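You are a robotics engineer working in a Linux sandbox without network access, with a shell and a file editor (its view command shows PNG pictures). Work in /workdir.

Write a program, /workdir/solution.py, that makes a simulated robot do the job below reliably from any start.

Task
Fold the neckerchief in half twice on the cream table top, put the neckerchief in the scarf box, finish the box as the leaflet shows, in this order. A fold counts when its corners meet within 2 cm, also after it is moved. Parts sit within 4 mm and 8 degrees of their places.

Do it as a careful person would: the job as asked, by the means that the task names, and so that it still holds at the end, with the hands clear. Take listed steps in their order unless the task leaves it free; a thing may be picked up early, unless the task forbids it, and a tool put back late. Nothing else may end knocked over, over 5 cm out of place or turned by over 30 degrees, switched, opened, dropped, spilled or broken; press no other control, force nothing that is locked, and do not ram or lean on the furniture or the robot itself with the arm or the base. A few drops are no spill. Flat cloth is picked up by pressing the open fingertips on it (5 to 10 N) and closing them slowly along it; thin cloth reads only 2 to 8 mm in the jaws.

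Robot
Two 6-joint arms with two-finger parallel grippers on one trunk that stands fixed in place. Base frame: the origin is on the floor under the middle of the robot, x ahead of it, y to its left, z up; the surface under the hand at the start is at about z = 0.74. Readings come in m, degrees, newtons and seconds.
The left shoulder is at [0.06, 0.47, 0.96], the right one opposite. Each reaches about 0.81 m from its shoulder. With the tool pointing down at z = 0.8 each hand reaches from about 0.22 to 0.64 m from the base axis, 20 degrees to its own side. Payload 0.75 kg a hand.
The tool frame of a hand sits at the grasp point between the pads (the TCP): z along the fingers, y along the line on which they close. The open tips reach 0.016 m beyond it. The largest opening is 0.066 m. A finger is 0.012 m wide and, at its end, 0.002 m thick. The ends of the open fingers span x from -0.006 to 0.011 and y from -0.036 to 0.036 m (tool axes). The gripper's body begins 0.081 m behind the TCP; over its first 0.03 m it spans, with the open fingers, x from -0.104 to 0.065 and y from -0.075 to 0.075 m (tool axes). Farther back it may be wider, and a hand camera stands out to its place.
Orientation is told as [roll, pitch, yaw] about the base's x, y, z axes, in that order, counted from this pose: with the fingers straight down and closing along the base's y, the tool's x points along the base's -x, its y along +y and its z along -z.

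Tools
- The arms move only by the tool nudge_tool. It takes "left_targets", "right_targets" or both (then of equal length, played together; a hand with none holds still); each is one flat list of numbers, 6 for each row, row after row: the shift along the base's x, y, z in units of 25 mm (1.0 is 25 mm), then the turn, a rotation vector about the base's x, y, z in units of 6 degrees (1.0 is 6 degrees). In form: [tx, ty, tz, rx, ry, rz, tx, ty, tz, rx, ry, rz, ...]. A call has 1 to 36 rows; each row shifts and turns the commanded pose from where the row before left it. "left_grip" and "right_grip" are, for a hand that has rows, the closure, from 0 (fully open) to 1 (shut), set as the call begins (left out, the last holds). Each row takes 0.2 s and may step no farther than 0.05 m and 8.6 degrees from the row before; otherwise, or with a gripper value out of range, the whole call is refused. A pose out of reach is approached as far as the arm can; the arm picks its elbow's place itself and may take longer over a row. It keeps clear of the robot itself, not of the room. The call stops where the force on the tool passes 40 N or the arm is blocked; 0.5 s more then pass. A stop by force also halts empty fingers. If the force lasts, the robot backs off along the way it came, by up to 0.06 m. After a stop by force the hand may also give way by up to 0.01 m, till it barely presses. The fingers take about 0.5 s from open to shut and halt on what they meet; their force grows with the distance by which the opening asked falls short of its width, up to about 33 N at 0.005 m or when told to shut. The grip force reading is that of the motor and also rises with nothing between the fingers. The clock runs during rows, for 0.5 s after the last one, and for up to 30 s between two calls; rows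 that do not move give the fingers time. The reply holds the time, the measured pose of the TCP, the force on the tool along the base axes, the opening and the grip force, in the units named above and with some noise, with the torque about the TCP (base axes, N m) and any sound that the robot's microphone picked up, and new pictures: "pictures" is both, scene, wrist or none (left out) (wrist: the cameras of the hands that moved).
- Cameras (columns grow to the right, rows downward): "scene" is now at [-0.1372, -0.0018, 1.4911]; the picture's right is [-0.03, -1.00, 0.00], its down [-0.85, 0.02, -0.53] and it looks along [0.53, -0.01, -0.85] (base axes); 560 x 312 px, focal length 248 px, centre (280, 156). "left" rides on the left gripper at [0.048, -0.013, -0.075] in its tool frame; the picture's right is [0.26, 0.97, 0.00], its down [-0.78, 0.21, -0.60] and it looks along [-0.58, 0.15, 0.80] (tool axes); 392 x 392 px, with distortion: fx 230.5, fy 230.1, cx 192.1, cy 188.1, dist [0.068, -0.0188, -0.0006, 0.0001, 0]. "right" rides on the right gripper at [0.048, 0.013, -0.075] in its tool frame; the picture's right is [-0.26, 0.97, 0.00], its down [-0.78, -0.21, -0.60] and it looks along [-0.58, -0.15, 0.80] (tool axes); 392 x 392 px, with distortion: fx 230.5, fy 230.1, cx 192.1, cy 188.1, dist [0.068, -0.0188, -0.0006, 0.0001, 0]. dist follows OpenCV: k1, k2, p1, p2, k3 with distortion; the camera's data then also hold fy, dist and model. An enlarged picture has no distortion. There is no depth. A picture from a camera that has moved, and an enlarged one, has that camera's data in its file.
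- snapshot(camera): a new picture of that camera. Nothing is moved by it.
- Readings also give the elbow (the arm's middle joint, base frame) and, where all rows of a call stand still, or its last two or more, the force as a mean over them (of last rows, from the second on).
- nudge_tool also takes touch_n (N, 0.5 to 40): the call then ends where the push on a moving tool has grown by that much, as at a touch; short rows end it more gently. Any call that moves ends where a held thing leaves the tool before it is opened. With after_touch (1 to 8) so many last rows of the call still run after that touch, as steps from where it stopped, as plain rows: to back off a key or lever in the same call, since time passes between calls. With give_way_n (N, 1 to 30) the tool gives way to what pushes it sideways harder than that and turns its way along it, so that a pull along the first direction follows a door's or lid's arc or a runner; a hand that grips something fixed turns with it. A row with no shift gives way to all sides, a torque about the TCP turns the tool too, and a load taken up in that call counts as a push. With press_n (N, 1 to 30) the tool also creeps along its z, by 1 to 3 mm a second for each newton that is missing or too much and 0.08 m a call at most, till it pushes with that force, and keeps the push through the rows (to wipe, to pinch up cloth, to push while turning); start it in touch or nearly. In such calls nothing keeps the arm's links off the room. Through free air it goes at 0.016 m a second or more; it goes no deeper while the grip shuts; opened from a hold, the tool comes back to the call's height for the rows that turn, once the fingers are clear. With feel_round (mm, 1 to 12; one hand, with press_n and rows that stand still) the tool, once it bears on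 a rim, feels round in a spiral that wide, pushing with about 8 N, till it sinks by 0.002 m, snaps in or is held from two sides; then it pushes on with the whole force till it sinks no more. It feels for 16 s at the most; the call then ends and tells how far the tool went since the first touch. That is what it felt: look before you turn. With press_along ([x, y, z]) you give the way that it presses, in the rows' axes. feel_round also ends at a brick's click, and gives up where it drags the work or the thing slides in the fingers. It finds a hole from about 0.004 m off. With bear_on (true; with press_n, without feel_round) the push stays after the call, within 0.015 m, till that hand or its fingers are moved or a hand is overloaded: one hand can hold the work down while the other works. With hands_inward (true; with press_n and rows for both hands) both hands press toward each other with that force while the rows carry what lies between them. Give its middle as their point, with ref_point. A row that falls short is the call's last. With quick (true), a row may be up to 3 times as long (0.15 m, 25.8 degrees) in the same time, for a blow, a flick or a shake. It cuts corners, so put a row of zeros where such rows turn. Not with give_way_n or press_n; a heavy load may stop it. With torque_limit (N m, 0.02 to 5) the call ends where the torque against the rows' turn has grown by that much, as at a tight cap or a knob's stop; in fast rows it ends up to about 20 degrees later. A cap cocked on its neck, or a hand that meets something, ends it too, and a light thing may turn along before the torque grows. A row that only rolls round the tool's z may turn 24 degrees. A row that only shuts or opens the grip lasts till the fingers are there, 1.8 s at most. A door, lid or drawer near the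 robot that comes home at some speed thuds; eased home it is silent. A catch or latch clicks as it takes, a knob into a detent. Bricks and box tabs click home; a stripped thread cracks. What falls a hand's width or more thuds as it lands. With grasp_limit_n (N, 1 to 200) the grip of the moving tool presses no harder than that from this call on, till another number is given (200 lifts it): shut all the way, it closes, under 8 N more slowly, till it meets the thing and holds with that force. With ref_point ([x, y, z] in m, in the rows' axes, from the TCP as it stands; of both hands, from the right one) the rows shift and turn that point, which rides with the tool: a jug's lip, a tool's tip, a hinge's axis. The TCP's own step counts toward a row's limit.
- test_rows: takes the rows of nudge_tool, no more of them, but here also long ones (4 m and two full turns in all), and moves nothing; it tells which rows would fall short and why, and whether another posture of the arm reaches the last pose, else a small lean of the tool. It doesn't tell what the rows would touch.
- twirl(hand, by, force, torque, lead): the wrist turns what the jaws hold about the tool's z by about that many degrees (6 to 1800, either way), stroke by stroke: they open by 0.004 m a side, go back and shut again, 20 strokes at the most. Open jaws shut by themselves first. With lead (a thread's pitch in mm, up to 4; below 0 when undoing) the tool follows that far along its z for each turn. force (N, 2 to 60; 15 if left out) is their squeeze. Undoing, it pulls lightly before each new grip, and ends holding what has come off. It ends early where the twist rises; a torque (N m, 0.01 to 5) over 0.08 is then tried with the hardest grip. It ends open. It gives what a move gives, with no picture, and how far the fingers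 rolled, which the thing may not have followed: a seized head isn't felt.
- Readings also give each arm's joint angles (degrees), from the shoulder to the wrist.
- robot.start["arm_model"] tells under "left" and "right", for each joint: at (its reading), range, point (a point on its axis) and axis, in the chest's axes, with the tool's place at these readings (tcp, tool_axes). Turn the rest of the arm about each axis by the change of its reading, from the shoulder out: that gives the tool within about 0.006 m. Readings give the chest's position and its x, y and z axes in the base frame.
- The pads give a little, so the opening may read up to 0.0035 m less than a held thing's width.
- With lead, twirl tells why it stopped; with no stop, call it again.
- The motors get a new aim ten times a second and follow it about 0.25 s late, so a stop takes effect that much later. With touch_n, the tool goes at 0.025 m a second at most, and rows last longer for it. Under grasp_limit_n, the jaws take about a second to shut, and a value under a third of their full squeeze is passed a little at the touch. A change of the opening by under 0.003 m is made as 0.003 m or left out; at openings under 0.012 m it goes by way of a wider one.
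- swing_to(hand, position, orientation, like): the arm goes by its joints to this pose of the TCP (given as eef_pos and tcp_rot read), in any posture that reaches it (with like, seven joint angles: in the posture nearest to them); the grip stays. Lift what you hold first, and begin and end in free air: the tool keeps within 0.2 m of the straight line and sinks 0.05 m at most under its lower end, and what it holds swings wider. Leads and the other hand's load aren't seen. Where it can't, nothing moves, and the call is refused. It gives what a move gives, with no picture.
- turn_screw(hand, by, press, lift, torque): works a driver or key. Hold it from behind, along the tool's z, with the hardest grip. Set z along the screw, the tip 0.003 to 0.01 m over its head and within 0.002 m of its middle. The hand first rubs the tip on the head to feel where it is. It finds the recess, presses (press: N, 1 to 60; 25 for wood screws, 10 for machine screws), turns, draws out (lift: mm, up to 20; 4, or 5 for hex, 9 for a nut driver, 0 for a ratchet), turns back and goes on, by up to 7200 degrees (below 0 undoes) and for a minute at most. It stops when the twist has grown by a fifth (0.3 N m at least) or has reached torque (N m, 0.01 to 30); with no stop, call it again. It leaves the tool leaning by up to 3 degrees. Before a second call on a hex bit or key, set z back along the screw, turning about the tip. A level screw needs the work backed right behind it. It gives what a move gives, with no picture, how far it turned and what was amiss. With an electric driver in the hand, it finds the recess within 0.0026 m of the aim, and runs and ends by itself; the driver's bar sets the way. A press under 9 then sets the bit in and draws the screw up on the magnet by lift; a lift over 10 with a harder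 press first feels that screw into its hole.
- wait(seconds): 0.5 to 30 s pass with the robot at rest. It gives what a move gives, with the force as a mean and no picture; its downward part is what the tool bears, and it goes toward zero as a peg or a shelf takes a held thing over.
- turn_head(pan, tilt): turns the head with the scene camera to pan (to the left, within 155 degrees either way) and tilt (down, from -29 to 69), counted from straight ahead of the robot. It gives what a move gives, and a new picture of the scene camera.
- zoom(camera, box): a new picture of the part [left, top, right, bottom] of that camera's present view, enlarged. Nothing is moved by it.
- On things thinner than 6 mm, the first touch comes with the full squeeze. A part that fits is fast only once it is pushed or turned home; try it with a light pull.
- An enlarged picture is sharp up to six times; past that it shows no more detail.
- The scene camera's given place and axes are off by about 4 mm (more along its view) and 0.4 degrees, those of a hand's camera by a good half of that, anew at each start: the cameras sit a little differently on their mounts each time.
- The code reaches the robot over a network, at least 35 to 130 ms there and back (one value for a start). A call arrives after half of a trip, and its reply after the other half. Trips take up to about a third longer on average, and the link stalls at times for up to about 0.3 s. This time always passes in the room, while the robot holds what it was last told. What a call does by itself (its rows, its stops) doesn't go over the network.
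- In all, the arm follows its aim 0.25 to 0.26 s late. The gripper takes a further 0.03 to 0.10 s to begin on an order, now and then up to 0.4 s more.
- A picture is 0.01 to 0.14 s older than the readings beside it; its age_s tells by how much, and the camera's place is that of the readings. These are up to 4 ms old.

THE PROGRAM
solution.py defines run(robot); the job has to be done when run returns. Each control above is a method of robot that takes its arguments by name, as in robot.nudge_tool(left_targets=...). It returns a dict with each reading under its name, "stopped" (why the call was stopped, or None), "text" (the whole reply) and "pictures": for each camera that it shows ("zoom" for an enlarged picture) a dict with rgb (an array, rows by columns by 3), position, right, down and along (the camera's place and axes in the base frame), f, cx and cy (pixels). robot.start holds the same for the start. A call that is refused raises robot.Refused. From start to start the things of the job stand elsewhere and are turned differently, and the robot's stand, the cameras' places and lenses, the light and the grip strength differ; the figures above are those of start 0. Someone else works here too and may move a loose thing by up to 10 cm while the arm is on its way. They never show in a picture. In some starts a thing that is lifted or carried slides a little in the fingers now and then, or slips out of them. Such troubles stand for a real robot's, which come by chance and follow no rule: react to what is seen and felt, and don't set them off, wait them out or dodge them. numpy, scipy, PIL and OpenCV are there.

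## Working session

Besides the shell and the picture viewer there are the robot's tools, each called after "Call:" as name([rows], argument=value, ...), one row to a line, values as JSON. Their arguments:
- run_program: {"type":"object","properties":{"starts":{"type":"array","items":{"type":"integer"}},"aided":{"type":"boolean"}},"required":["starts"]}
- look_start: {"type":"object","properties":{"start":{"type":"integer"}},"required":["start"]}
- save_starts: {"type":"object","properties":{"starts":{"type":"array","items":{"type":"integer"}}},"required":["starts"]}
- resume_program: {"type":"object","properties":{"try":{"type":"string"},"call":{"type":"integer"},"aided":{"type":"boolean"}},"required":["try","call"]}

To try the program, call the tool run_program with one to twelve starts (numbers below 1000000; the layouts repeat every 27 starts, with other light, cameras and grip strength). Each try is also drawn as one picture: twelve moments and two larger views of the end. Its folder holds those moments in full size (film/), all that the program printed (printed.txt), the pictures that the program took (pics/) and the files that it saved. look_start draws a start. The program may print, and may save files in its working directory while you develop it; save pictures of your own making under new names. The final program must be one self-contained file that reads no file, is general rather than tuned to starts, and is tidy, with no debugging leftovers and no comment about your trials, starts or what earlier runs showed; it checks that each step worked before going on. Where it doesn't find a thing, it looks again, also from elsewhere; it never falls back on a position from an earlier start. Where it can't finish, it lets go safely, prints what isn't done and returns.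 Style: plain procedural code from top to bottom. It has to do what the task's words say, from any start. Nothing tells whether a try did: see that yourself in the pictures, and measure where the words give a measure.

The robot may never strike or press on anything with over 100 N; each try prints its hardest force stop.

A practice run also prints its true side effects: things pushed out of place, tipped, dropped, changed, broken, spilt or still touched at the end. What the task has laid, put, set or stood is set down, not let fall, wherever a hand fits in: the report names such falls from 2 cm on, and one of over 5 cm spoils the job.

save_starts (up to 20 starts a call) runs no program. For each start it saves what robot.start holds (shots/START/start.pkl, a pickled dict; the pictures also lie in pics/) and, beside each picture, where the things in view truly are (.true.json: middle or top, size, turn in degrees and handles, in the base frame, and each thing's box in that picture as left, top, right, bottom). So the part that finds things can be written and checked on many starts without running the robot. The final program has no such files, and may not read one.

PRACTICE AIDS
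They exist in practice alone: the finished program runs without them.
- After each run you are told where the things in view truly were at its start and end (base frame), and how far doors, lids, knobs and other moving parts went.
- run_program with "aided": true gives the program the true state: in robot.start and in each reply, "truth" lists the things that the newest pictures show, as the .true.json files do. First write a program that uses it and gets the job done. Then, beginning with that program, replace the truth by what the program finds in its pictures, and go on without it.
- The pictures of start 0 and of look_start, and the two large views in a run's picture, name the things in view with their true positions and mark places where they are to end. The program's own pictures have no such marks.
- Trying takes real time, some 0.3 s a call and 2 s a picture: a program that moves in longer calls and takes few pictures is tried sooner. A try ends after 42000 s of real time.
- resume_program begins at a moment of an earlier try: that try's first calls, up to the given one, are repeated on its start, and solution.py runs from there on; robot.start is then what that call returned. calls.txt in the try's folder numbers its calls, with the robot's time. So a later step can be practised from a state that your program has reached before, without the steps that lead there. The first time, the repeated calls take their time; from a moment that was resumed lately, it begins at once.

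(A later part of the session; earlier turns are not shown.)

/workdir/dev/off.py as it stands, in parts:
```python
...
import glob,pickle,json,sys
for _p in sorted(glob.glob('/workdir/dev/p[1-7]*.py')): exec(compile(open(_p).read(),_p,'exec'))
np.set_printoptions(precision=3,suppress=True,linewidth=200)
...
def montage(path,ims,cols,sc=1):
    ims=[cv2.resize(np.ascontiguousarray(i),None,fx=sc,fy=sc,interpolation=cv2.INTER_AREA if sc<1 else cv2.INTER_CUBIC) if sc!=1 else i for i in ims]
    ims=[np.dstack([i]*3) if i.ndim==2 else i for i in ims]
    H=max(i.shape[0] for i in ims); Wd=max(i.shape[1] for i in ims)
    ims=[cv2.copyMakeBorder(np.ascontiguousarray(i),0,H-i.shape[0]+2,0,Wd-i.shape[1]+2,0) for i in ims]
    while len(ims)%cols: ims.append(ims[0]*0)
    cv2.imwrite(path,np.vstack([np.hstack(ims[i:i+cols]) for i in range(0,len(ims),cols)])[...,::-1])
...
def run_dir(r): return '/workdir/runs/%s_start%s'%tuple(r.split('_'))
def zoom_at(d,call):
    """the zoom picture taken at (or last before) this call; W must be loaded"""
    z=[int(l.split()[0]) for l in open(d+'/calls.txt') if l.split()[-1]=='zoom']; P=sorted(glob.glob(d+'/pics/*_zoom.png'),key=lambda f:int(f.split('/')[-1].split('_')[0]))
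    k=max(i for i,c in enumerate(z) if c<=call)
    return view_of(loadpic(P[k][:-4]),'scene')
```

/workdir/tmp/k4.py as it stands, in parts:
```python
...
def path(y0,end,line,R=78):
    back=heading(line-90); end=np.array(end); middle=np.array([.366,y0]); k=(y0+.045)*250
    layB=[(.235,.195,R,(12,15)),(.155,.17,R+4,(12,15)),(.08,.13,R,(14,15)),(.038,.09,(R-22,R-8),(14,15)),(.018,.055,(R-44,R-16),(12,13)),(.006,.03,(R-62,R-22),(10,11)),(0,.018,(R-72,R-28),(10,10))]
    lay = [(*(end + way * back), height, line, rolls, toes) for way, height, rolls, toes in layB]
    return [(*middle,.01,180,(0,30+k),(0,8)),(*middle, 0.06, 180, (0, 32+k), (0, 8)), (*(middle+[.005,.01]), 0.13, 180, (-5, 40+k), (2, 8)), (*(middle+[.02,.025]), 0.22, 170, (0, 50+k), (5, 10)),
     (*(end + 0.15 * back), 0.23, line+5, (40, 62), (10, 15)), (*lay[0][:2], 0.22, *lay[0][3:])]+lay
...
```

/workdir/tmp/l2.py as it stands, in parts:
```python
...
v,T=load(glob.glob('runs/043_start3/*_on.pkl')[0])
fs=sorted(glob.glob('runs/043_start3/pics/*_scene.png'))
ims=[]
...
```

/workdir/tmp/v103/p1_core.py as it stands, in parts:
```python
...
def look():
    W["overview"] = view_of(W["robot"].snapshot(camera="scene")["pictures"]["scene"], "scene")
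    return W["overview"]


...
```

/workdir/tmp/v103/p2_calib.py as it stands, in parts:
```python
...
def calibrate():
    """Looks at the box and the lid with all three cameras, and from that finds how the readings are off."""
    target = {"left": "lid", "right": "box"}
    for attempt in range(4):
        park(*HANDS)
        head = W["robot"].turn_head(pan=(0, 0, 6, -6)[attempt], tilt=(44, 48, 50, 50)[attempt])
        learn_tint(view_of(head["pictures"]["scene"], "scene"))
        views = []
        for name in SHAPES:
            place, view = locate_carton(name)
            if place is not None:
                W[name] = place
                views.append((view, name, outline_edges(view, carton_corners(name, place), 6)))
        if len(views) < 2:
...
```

View /workdir/tmp/a.png

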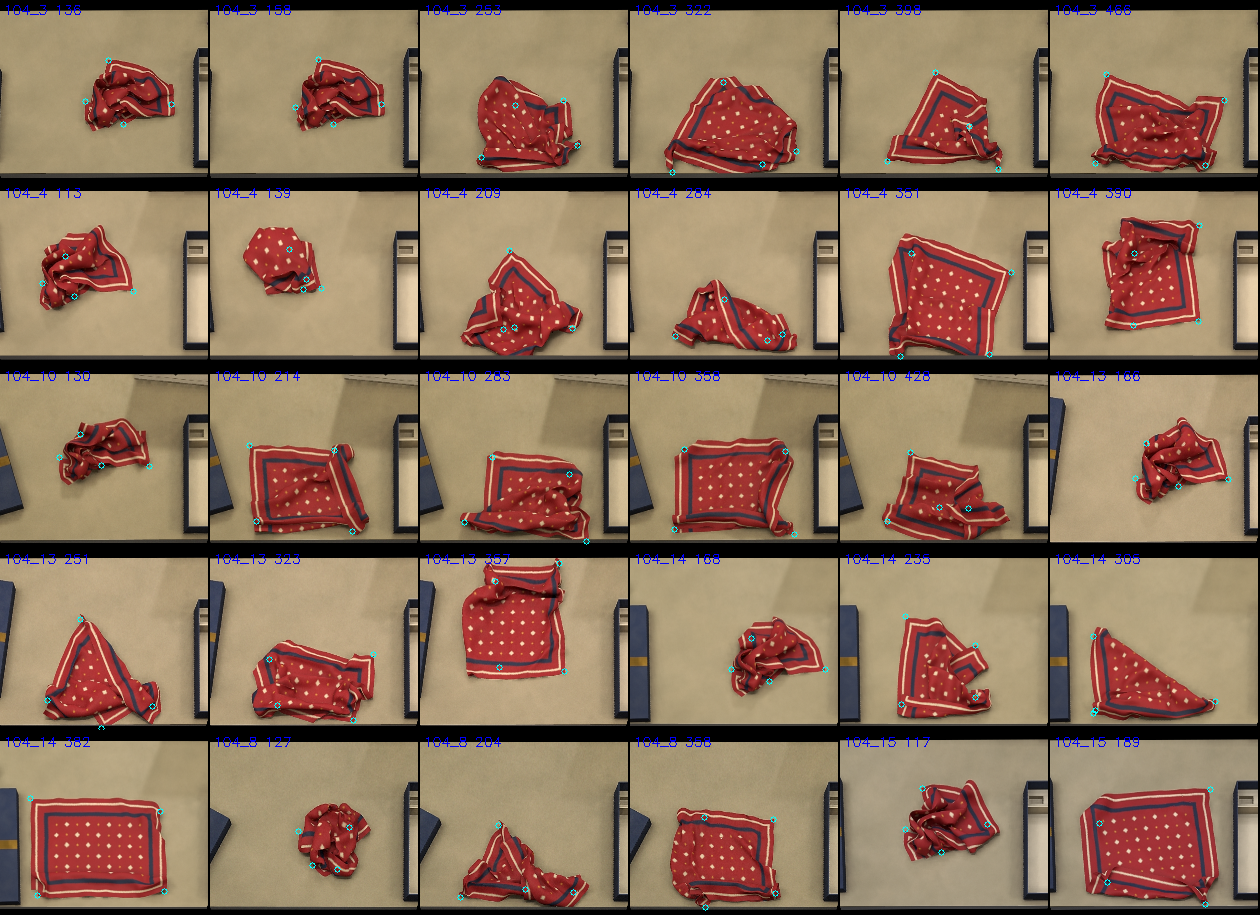

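```bash
cd /workdir; cat > tmp/hv.py <<'EOF'
import sys; sys.path.insert(0,'/workdir/dev')
from off import *
# usage: hv.py cols scale run_start:call,...  : head snapshot at that call, middle part
ims=[]
for a in sys.argv[3:]:
    d,calls=a.split(':'); D=run_dir(d)
    z=[int(l.split()[0]) for l in open(D+'/calls.txt') if l.split()[-1] in('snapshot','turn_head')]
    P=sorted(glob.glob(D+'/pics/*_scene.png'),key=lambda f:int(f.split('/')[-1].split('_')[0]))
    P=P[len(P)-len(z):] if len(P)>=len(z) else P
    for c in calls.split(','):
        k=max(i for i,x in enumerate(z) if x<=int(c)); im=cv2.imread(P[k])[...,::-1][40:,150:410].copy()
        cv2.putText(im,d+' '+c,(3,12),0,.35,(0,0,255),1); ims.append(im)
montage('/workdir/tmp/a.png',ims,int(sys.argv[1]),float(sys.argv[2]))
EOF
python3 tmp/hv.py 4 1.2 104_7:161,187,220 104_17:167 104_20:231 104_19:163 104_15:179 104_14:372; grep -h " hang1 \[" runs/104_*/log.txt | sed 's/[][]//g' | awk '{n=0; for(i=6;i<=15;i+=3){z[n++]=$i}; printf "%s %s %s %s | ", z[0],z[1],z[2],z[3]} NR%4==0 {print ""}' | head -12
```

```text
0.808 0.828 1.12 1.129 | 0.886 1.143 1.124 0.808 | 1.116 1.13 0.861 0.821 | 0.815 1.082 1.084 1.137 | 
1.125 1.116 0.857 0.814 | 0.859 1.08 0.909 1.116 | 0.883 1.091 1.139 0.841 | 1.117 0.797 0.789 1.078 | 
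0.794 1.13 1.062 0.792 | 0.808 1.125 1.121 0.919 | 0.797 1.119 1.117 0.841 | 1.147 0.849 1.138 1.147 | 
1.135 1.127 0.809 0.831 | 0.824 0.804 1.133 1.128 | 1.121 1.118 0.792 0.826 | 1.055 0.947 1.138 0.967 | 
0.801 1.134 1.13 0.805 | 0.771 1.163 1.083 0.779 | 1.121 0.814 0.814 1.119 | 0.813 1.16 1.16 0.828 | 
0.809 0.826 1.132 1.132 | 1.139 1.154 0.812 0.815 | 0.795 0.826 1.119 1.123 | 1.14 1.117 0.814 0.816 | 
1.127 1.086 1.038 0.854 | 0.814 1.141 1.149 0.799 | 0.812 1.132 1.134 0.812 | 1.121 0.818 0.806 1.132 | 
0.812 1.148 1.116 0.818 | 1.132 0.823 0.812 1.14 | 1.126 0.864 1.134 1.15 | 1.114 0.849 0.81 1.148 | 
0.96 1.107 1.125 0.985 | 0.788 1.11 1.101 0.81 | 1.138 0.811 0.799 1.076 | 0.797 1.123 1.018 0.779 | 
0.806 0.855 1.129 1.126 | 1.153 1.061 0.792 0.816 | 0.807 0.788 1.08 1.129 | 0.801 1.14 1.126 0.834 | 
1.095 0.839 1.127 0.904 | 1.138 1.125 0.798 0.844 | 0.807 0.803 1.146 1.096 | 0.813 1.129 1.154 0.785 | 
1.141 0.821 0.81 1.136 | 0.796 1.112 1.12 0.798 | 1.143 0.818 0.81 1.129 | 1.112 0.841 1.131 1.124 | 
```

View /workdir/tmp/a.png

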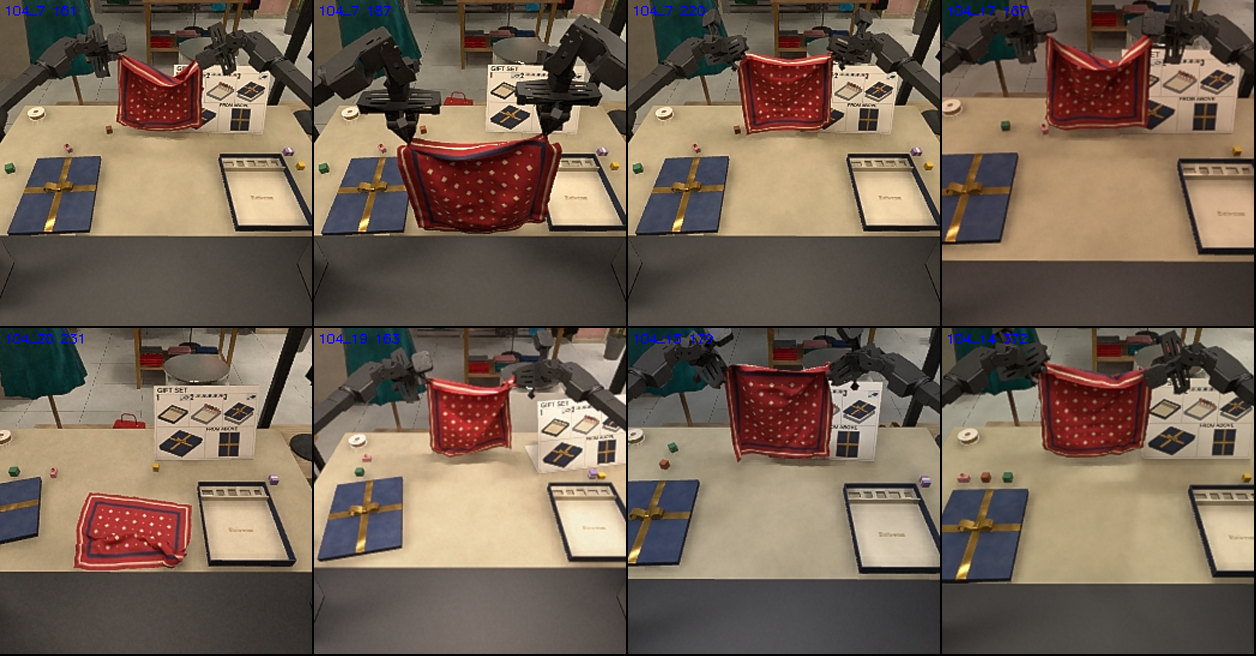

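```bash
cd /workdir
cat tmp/tips.py; for s in 3 4 13 14 10; do echo $s $(ls runs/104_start$s/*_tip.pkl | xargs -n1 basename | sed 's/_tip.pkl//' | tr '\n' ' '); done
```

```text
import sys; sys.path.insert(0,'/workdir/dev')
from off import *
ims=[]
for s in sys.argv[2:]:
    F=sorted(glob.glob('/workdir/runs/%s_start%s/*_tip.pkl'%(sys.argv[1],s)))
    for f in F[:2]:
        (v,corners,spot),T=load(f); y=cloth_middle(); plan=cloth_plan(v,np.array([.2,y-.3]),np.array([.72,y+.3])); sc=.6
        im=draw_corners(v,plan,[],T,sc); q=(spot[0]-plan['low'])/(.0015/sc); cv2.circle(im,(int(im.shape[1]-1-q[1]),int(im.shape[0]-1-q[0])),4,(0,255,0),1); cv2.putText(im,s+' '+f.split('/')[-1][:3],(3,14),0,.45,(0,0,255),1); ims.append(im)
montage('/workdir/tmp/a.png',ims,6)
3 175 191 206 226 271 291 346 366 415 435
4 157 178 234 254 301 321 414 441
13 183 203 218 269 290 401 550 570
14 185 206 252 272 322 349 486 506
10 147 167 183 231 252 300 327 376 397 445 465
```

```bash
cd /workdir; wc -l dev/*.py
```

```text
    14 dev/arm.py
    38 dev/base0.py
    12 dev/build.py
     8 dev/ed.py
    16 dev/m_all.py
    15 dev/m_cal.py
    12 dev/m_g.py
    16 dev/m_look.py
    12 dev/m_t.py
    24 dev/m_x.py
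     9 dev/m_y.py
    37 dev/mock.py
    66 dev/off.py
   445 dev/p1_core.py
   217 dev/p2_calib.py
   171 dev/p3_see.py
   452 dev/p4_gifts.py
   171 dev/p5_lid.py
   209 dev/p6_print.py
   269 dev/p7_cloth.py
   312 dev/p7b_fold.py
   177 dev/p7c_job.py
    82 dev/p8_dev.py
    67 dev/vis.py
    13 dev/x_util.py
  2864 total
```

```bash
cd /workdir; cat dev/p7_cloth.py
```

```text
# ---------------------------------------------------------------- holding the cloth

CLOTH_SQUEEZE = 7
PINCH_SPAN = 0.045
CORNER_HOLD = np.array([0.031, 0.015])      # along the edge on which the jaws close, and in from it


def holds_cloth(*hands):
    return all(opening(hand) > 0.0012 for hand in hands)


def pinch_choice(hand, xy, way, wish=None):
    """(cost, yaw, lean) of the easiest pinch at xy that closes along `way`; the cost is infinite if there is none."""
    best = (np.inf, 0.0, 0.0)
    out, blocks = outward(hand, xy), np.vstack([[PLATE], carton_blocks("box"), carton_blocks("lid")])
    for yaw in (out + wrap(bearing(way) + side - out) for side in (90, -90)):
        ahead = 1 if abs(yaw - out) < 90 else -1
        for lean in np.array([0, 6, 12, -8, 18, 24, -16, 30, 36]) * ahead:
            T = tool_pose(above(xy, 0.0), yaw, lean)
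            if clearance(gripper_points(T, PINCH_SPAN), blocks) > 0.008 and reaches(hand, T, shifted(T, UP * 0.08)):
                best = min(best, (abs(lean) / 15 + abs(yaw - (out if wish is None else wish)) / 90, yaw, lean))
                break
    return best


def hover(spots, aside=0.0):
    """Brings the open hands over their spots (xy, yaw, lean), each from its own side, and has their cameras look."""
    goals = {hand: tool_pose(above(xy, 0.075), yaw, lean) for hand, (xy, yaw, lean) in spots.items()}
    if aside:
        swing({hand: shifted(T, [0, aside * SIDE[hand], 0.03]) for hand, T in goals.items()})
    swing(goals, grips={hand: JAWS for hand in spots}, rest=2, pictures="wrist")


def close_look(hand, plan, xy):
    """Where the hand's picture shows the bit of cloth that the plan has at xy; None if it is no longer there."""
    view = hand_view(hand)
    close = cloth_plan(view, xy - 0.12, xy + 0.12)
    points = xy + patch((-0.09, 0.09), (-0.09, 0.09))
    points = points[np.linalg.norm(points - xy, axis=1) < 0.09]
    shift = np.zeros(2)
    for blur in (0.005, 0.002):
        due = plan_at(plan, points, blur)[0]

        def misses(shift):
            ink, seen = plan_at(close, points + shift, blur)
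            return (ink - seen * due) / max(np.linalg.norm(seen * due), 1e-3)
        shift = least_squares(lambda shift: np.r_[misses(shift), 10 * shift], shift, x_scale=1e-3, max_nfev=12).x
    note("close look", hand, shift * 1000, "%.2f" % (misses(shift) ** 2).sum())
    dump("close_" + hand, (view, plan["view"], xy))
    return xy + shift if (misses(shift) ** 2).sum() < 0.6 and np.linalg.norm(shift) < 0.012 else None


def come_down(goals, span):
    """Lowers the hands to their goals in steps that never go back up, so that the joints' friction keeps its way."""
    for attempt in range(3):
        glide({hand: [shifted(T, UP * 0.04)] for hand, T in goals.items()}, step=0.02, grips=span if isinstance(span, dict) else dict.fromkeys(goals, span))
        for room in (0.029, 0.021, 0.015, 0.01, 0.006, 0.003):
            glide({hand: [shifted(T, UP * min(room, pose(hand)[2, 3] - T[2, 3] - 0.0015))] for hand, T in goals.items()}, step=0.015)
        note("down", [(pose(hand) - T)[:3, 3] * 1000 for hand, T in goals.items()])
        if all(abs((pose(hand) - T)[:2, 3] @ T[:2, 1]) < 0.002 for hand, T in goals.items()):
            break


def press_on(spots, high=0.0, span=PINCH_SPAN, force=7):
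    """Presses the open fingertips evenly on the cloth at each spot (xy, yaw, lean)."""
    come_down({hand: tool_pose(above(xy, 0.002 + high), yaw, lean) for hand, (xy, yaw, lean) in spots.items()}, span)
    still(spots, 8, press_n=force, press_along=[0, 0, -1])
    level = {hand: np.r_[0, 0, 0, np.cross(UP, pose(hand)[:3, 1]) * pose(hand)[2, 1]] for hand in spots}
    nudge({hand: [row] + [np.zeros(6)] * 3 for hand, row in level.items()}, press_n=force, press_along=[0, 0, -1])
    note("pressed", [(tips(hand) - above(spots[hand][0], 0)) * 1000 for hand in spots])
    peek("pressed", spots)


def gather(hands, force=7):
    """Shuts the pressing fingers slowly."""
    still(hands, 10, {hand: 0 for hand in hands}, press_n=force, press_along=[0, 0, -1], grasp_limit_n=CLOTH_SQUEEZE)
    stuck = [hand for hand in hands if opening(hand) > 0.0055]
    if stuck:
        note("stuck", [opening(hand) for hand in hands])
        still(stuck, 5, dict.fromkeys(stuck, 0), press_n=force, grasp_limit_n=CLOTH_SQUEEZE + 2)
    note("pinched", [(hand, opening(hand)) for hand in hands])
    peek("pinched", hands)


def pinch(spots, high=0.0, span=PINCH_SPAN, force=7):
    """Pinches the cloth at each spot (xy, yaw, lean) and lifts a little; tells whether the hands have it."""
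    press_on(spots, high, span, force)
    gather(list(spots), force)
    lift(spots, 0.04)
    note("lifted", [opening(hand) for hand in spots])
    return holds_cloth(*spots) and all(opening(hand) < 0.007 for hand in spots)


def leaning_poses(hand, points):
    """Tool poses for (x, y, height, yaw) of the fingertips, leaning outward as far as the reach asks for."""
    leans = [0]
    for *xy, height, yaw in points:
        out = outward(hand, xy)             # the motors' aim lies above and beyond the sagging hand
        poses = ((lean, tool_pose(above(xy, height), yaw, lean, out)) for lean in range(max(leans[-1] - 8, 0), 110, 4))
        leans.append(next((lean for lean, T in poses if reaches(hand, T, shifted(T, np.r_[0.012 * heading(out), 0.025]), margin=5)), None))
        if leans[-1] is None:
            raise Trouble(f"the {hand} arm cannot carry the cloth to {np.round([*xy, height], 2)}")
    leans, steps = np.array(leans[1:]), np.arange(len(points))
    leans = (leans - 6 * abs(steps[:, None] - steps)).max(1)
    leans = np.convolve(np.pad(leans, 1, "edge"), [0.25, 0.5, 0.25], "valid")
    return [tool_pose(above(xy, height), yaw, lean, outward(hand, xy)) for (*xy, height, yaw), lean in zip(points, leans)]


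def haul(paths, brisk=False, **options):
    """Takes the fingertips through (x, y, height, yaw); tells whether the cloth is still in them."""
    points = {hand: [np.r_[tips(hand) - UP * W["table"], yaw_of(hand)]] for hand in paths}
    for goals in zip(*paths.values()):
        count = int(max(max(dist(points[hand][-1][:3], goal[:3]) / 0.03, abs(points[hand][-1][3] - goal[3]) / 6)
                        for hand, goal in zip(paths, goals))) + 1
        for hand, goal in zip(paths, goals):
            points[hand] += list(np.linspace(points[hand][-1], goal, count + 1)[1:])
    for hand, way in points.items():        # the wrist does not roll all the way round
        for point in way[1:]:
            point[3] = np.clip(point[3], outward(hand, point) - 160, outward(hand, point) + 160)
    poses = {hand: leaning_poses(hand, way[1:]) for hand, way in points.items()}
    if brisk:
        glide({hand: way[::-3][::-1] for hand, way in poses.items()}, 0.125, quick=True, **options)
    else:
        glide(poses, 0.046, **options)
    note("haul", [((tips(hand) - above(way[-1], way[-1][2])) * 1000).round() for hand, way in points.items()], [opening(hand) for hand in paths])
    return holds_cloth(*paths) and all(dist(tips(hand), above(way[-1], way[-1][2])) < 0.05 for hand, way in points.items())


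def haul_both(path, half, yaws, **options):
    """Takes both hands, `half` to either side of the cloth's middle line, through (x, height)."""
    return haul({hand: [(x, cloth_middle() + SIDE[hand] * half, height, yaws[hand]) for x, height in path] for hand in HANDS},
                **options)


def let_go(*hands):
    """Opens the hands and draws them back from the cloth."""
    still(hands, 3, dict.fromkeys(hands, 0.035))
    glide({hand: [shifted(pose(hand), -0.07 * pose(hand)[:3, 2])] for hand in hands}, step=0.015)


def put_down():
    """Lays what the hands still hold of the cloth on the middle of the table, and parks them."""
    holding = [hand for hand in HANDS if holds_cloth(hand) and opening(hand) < 0.015 and tips(hand)[2] > W["table"] + 0.05]
    for hand in HANDS:
        if hand not in holding and tips(hand)[2] < W["table"] + 0.06:
            still([hand], 3, {hand: max(opening(hand), 0.035)})
    park(*(hand for hand in HANDS if hand not in holding))
    if holding:
        half = min(dist(tips("left"), tips("right")) / 2, 0.15) if len(holding) == 2 else 0.05
        try:
            haul({hand: [(x, cloth_middle() + SIDE[hand] * half, height, np.clip(yaw_of(hand), -135, 135))
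                         for x, height in ((0.36, np.clip(tips(hand)[2] - W["table"], 0.15, 0.3)), (0.46, 0.04))] for hand in holding})
        finally:
            let_go(*holding)
            park(*holding)


# ---------------------------------------------------------------- spreading the cloth

def corner_grip(hand, plan, sheet):
    """The pinch (xy, yaw, lean) at a flat corner, along whichever edge suits the hand better, and the sheet along that edge."""
    choices = []
    for way in (sheet, flipped(sheet)):
        cost, yaw, lean = pinch_choice(hand, on_sheet(way, CORNER_HOLD), way[1])
        choices.append((cost + 4 * (print_misses(plan, way, patch((0.006, 0.065), (0.006, 0.03)), 0.002) ** 2).sum(), yaw, lean, way))
    cost, yaw, lean, way = min(choices, key=lambda choice: choice[0])
    return (on_sheet(way, CORNER_HOLD), yaw, lean) if cost < np.inf else None, way


def edge_grips(hand, plan, way):
    """Pinches (xy, yaw, lean) that the hand can make on the cloth's edge, farthest in this way first."""
    spots = [(xy, *pinch_choice(hand, xy, along)) for xy, along in edge_spots(plan, way)]
    return [(xy, yaw, lean) for xy, cost, yaw, lean in spots if cost < 2.8]


def take_tip(hand, way):
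    """Pinches the corner that trails the hanging cloth in this way. Gives where it lay, or None."""
    for attempt in range(3):
        park(hand)
        plan = see_cloth()
        outline = plan["low"] + cloth_outline(plan)[0] * plan["cell"]
        last = (outline @ way).max()
        corners = [sheet for sheet, _ in find_corners(plan, 0.42) if sheet[0] @ way > last - 0.04]
        spot, sheet = corner_grip(hand, plan, corners[0]) if corners and attempt == 0 else (None, None)
        if spot is not None:
            hover({hand: spot})
            xy = close_look(hand, plan, spot[0])
            spot = spot if xy is None else (xy, *spot[1:])
        else:
            spots = [spot for spot in edge_grips(hand, plan, way) if spot[0] @ way > last - 0.08]
            if not spots:
                return None
            spot = spots[attempt // 2 % len(spots)]
            hover({hand: spot})
        dump("tip", (plan["view"], corners, spot))
        note("tip", hand, len(corners), spot)
        if pinch({hand: spot}):
            return spot[0]
    return None


def hang_by_two_corners(attempt):
    """From any heap: gets a corner into each hand, two that are neighbours. Gives the hands' yaws, or None.

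    Hung from a point of its edge, the cloth ends in a corner; hung from that point and that corner, in the next one.
    """
    y = cloth_middle()
    spots = edge_grips("left", see_cloth(), heading(125))
    if not spots:
        return None
    hover({"left": spots[attempt % len(spots)]})
    if not pinch({"left": spots[attempt % len(spots)]}, 0.005):
        return None
    end = np.array([0.54, y + 0.21] if attempt % 2 else [0.62, y + 0.25])
    if not haul({"left": [(*tips("left")[:2], 0.3, yaw_of("left")), (0.27, -0.06, 0.55, -66)]}, rest=4):
        return None
    if not haul({"left": [(0.3, -0.035, 0.53, -60), (*end, 0.08, -25)]}, rest=1):
        return None
    way = unit([0.27, -0.06] - end)
    tip = take_tip("right", way)
    if tip is None:
        return None
    mark("PC")
    half = 0.47 * (dist(end, tip) + 0.02)
    yaws = {"left": -45, "right": yaw_of("right") + 90 - bearing(-way)}
    if not haul_both([(0.42, 0.2), (0.25 + ahead(), 0.42)], half, yaws, rest=4) or not haul_both([(0.29 + ahead(), 0.35), (0.58, 0.08)], half, yaws):
        return None
    haul({"left": [(*tips("left")[:2], 0.04, yaws["left"])]})
    let_go("left")
    tip = take_tip("left", heading(180))
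    if tip is None or not holds_cloth("right"):
        return None
    return {"left": yaw_of("left") + 90 - bearing(tips("left") - tips("right")), "right": yaws["right"]}


def pull_taut(most):
    """Takes the hands apart up to this distance, but gives way as soon as the cloth holds them back. Gives half the distance."""
    def apart(step):
        nudge({hand: [[0, SIDE[hand] * step / 2, 0, 0, 0, 0], np.zeros(6)] for hand in HANDS})
        return tips("left")[1] - tips("right")[1]
    widths = [apart(0.012)]
    while widths[-1] < most - 0.008 and len(widths) < 9:
        widths.append(apart(0.012))
        if widths[-1] - widths[-2] < 0.006:
            widths.append(apart(-0.026))
            break
    note("taut", np.array(widths) * 1000)
    return widths[-1] / 2


SPREAD_LAY = [(0.26, 0.372), (0.5, 0.33), (0.71, 0.26), (0.87, 0.17), (0.96, 0.08)]     # share of the way and height


def lay_flat(half, yaws, toward):
    """Lets the cloth hang from two points of one edge and lays it out briskly, toward the robot or away from it.

    The cloth has to trail on the side on which it leaves the fingers, or the held hem ends rolled over.
    """
    near = 0.265 + ahead()
    far = min(shoulder("left")[0] + np.sqrt(0.7 ** 2 - (shoulder("left")[1] + abs(cloth_middle()) - half) ** 2), near + 0.39)
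    start, end = (far, near) if toward else (near - 0.02, far)
    if haul_both([(start, 0.42), (start, 0.398)], half, yaws, rest=6):
        oc("hang1")
        mark("hang1")
        path = [(start + share * (end - start), height) for share, height in SPREAD_LAY] + [(end, 0.018 if toward else 0.035)]
        if haul_both(path, half, yaws, brisk=True, rest=2):
            let_go(*HANDS)
```

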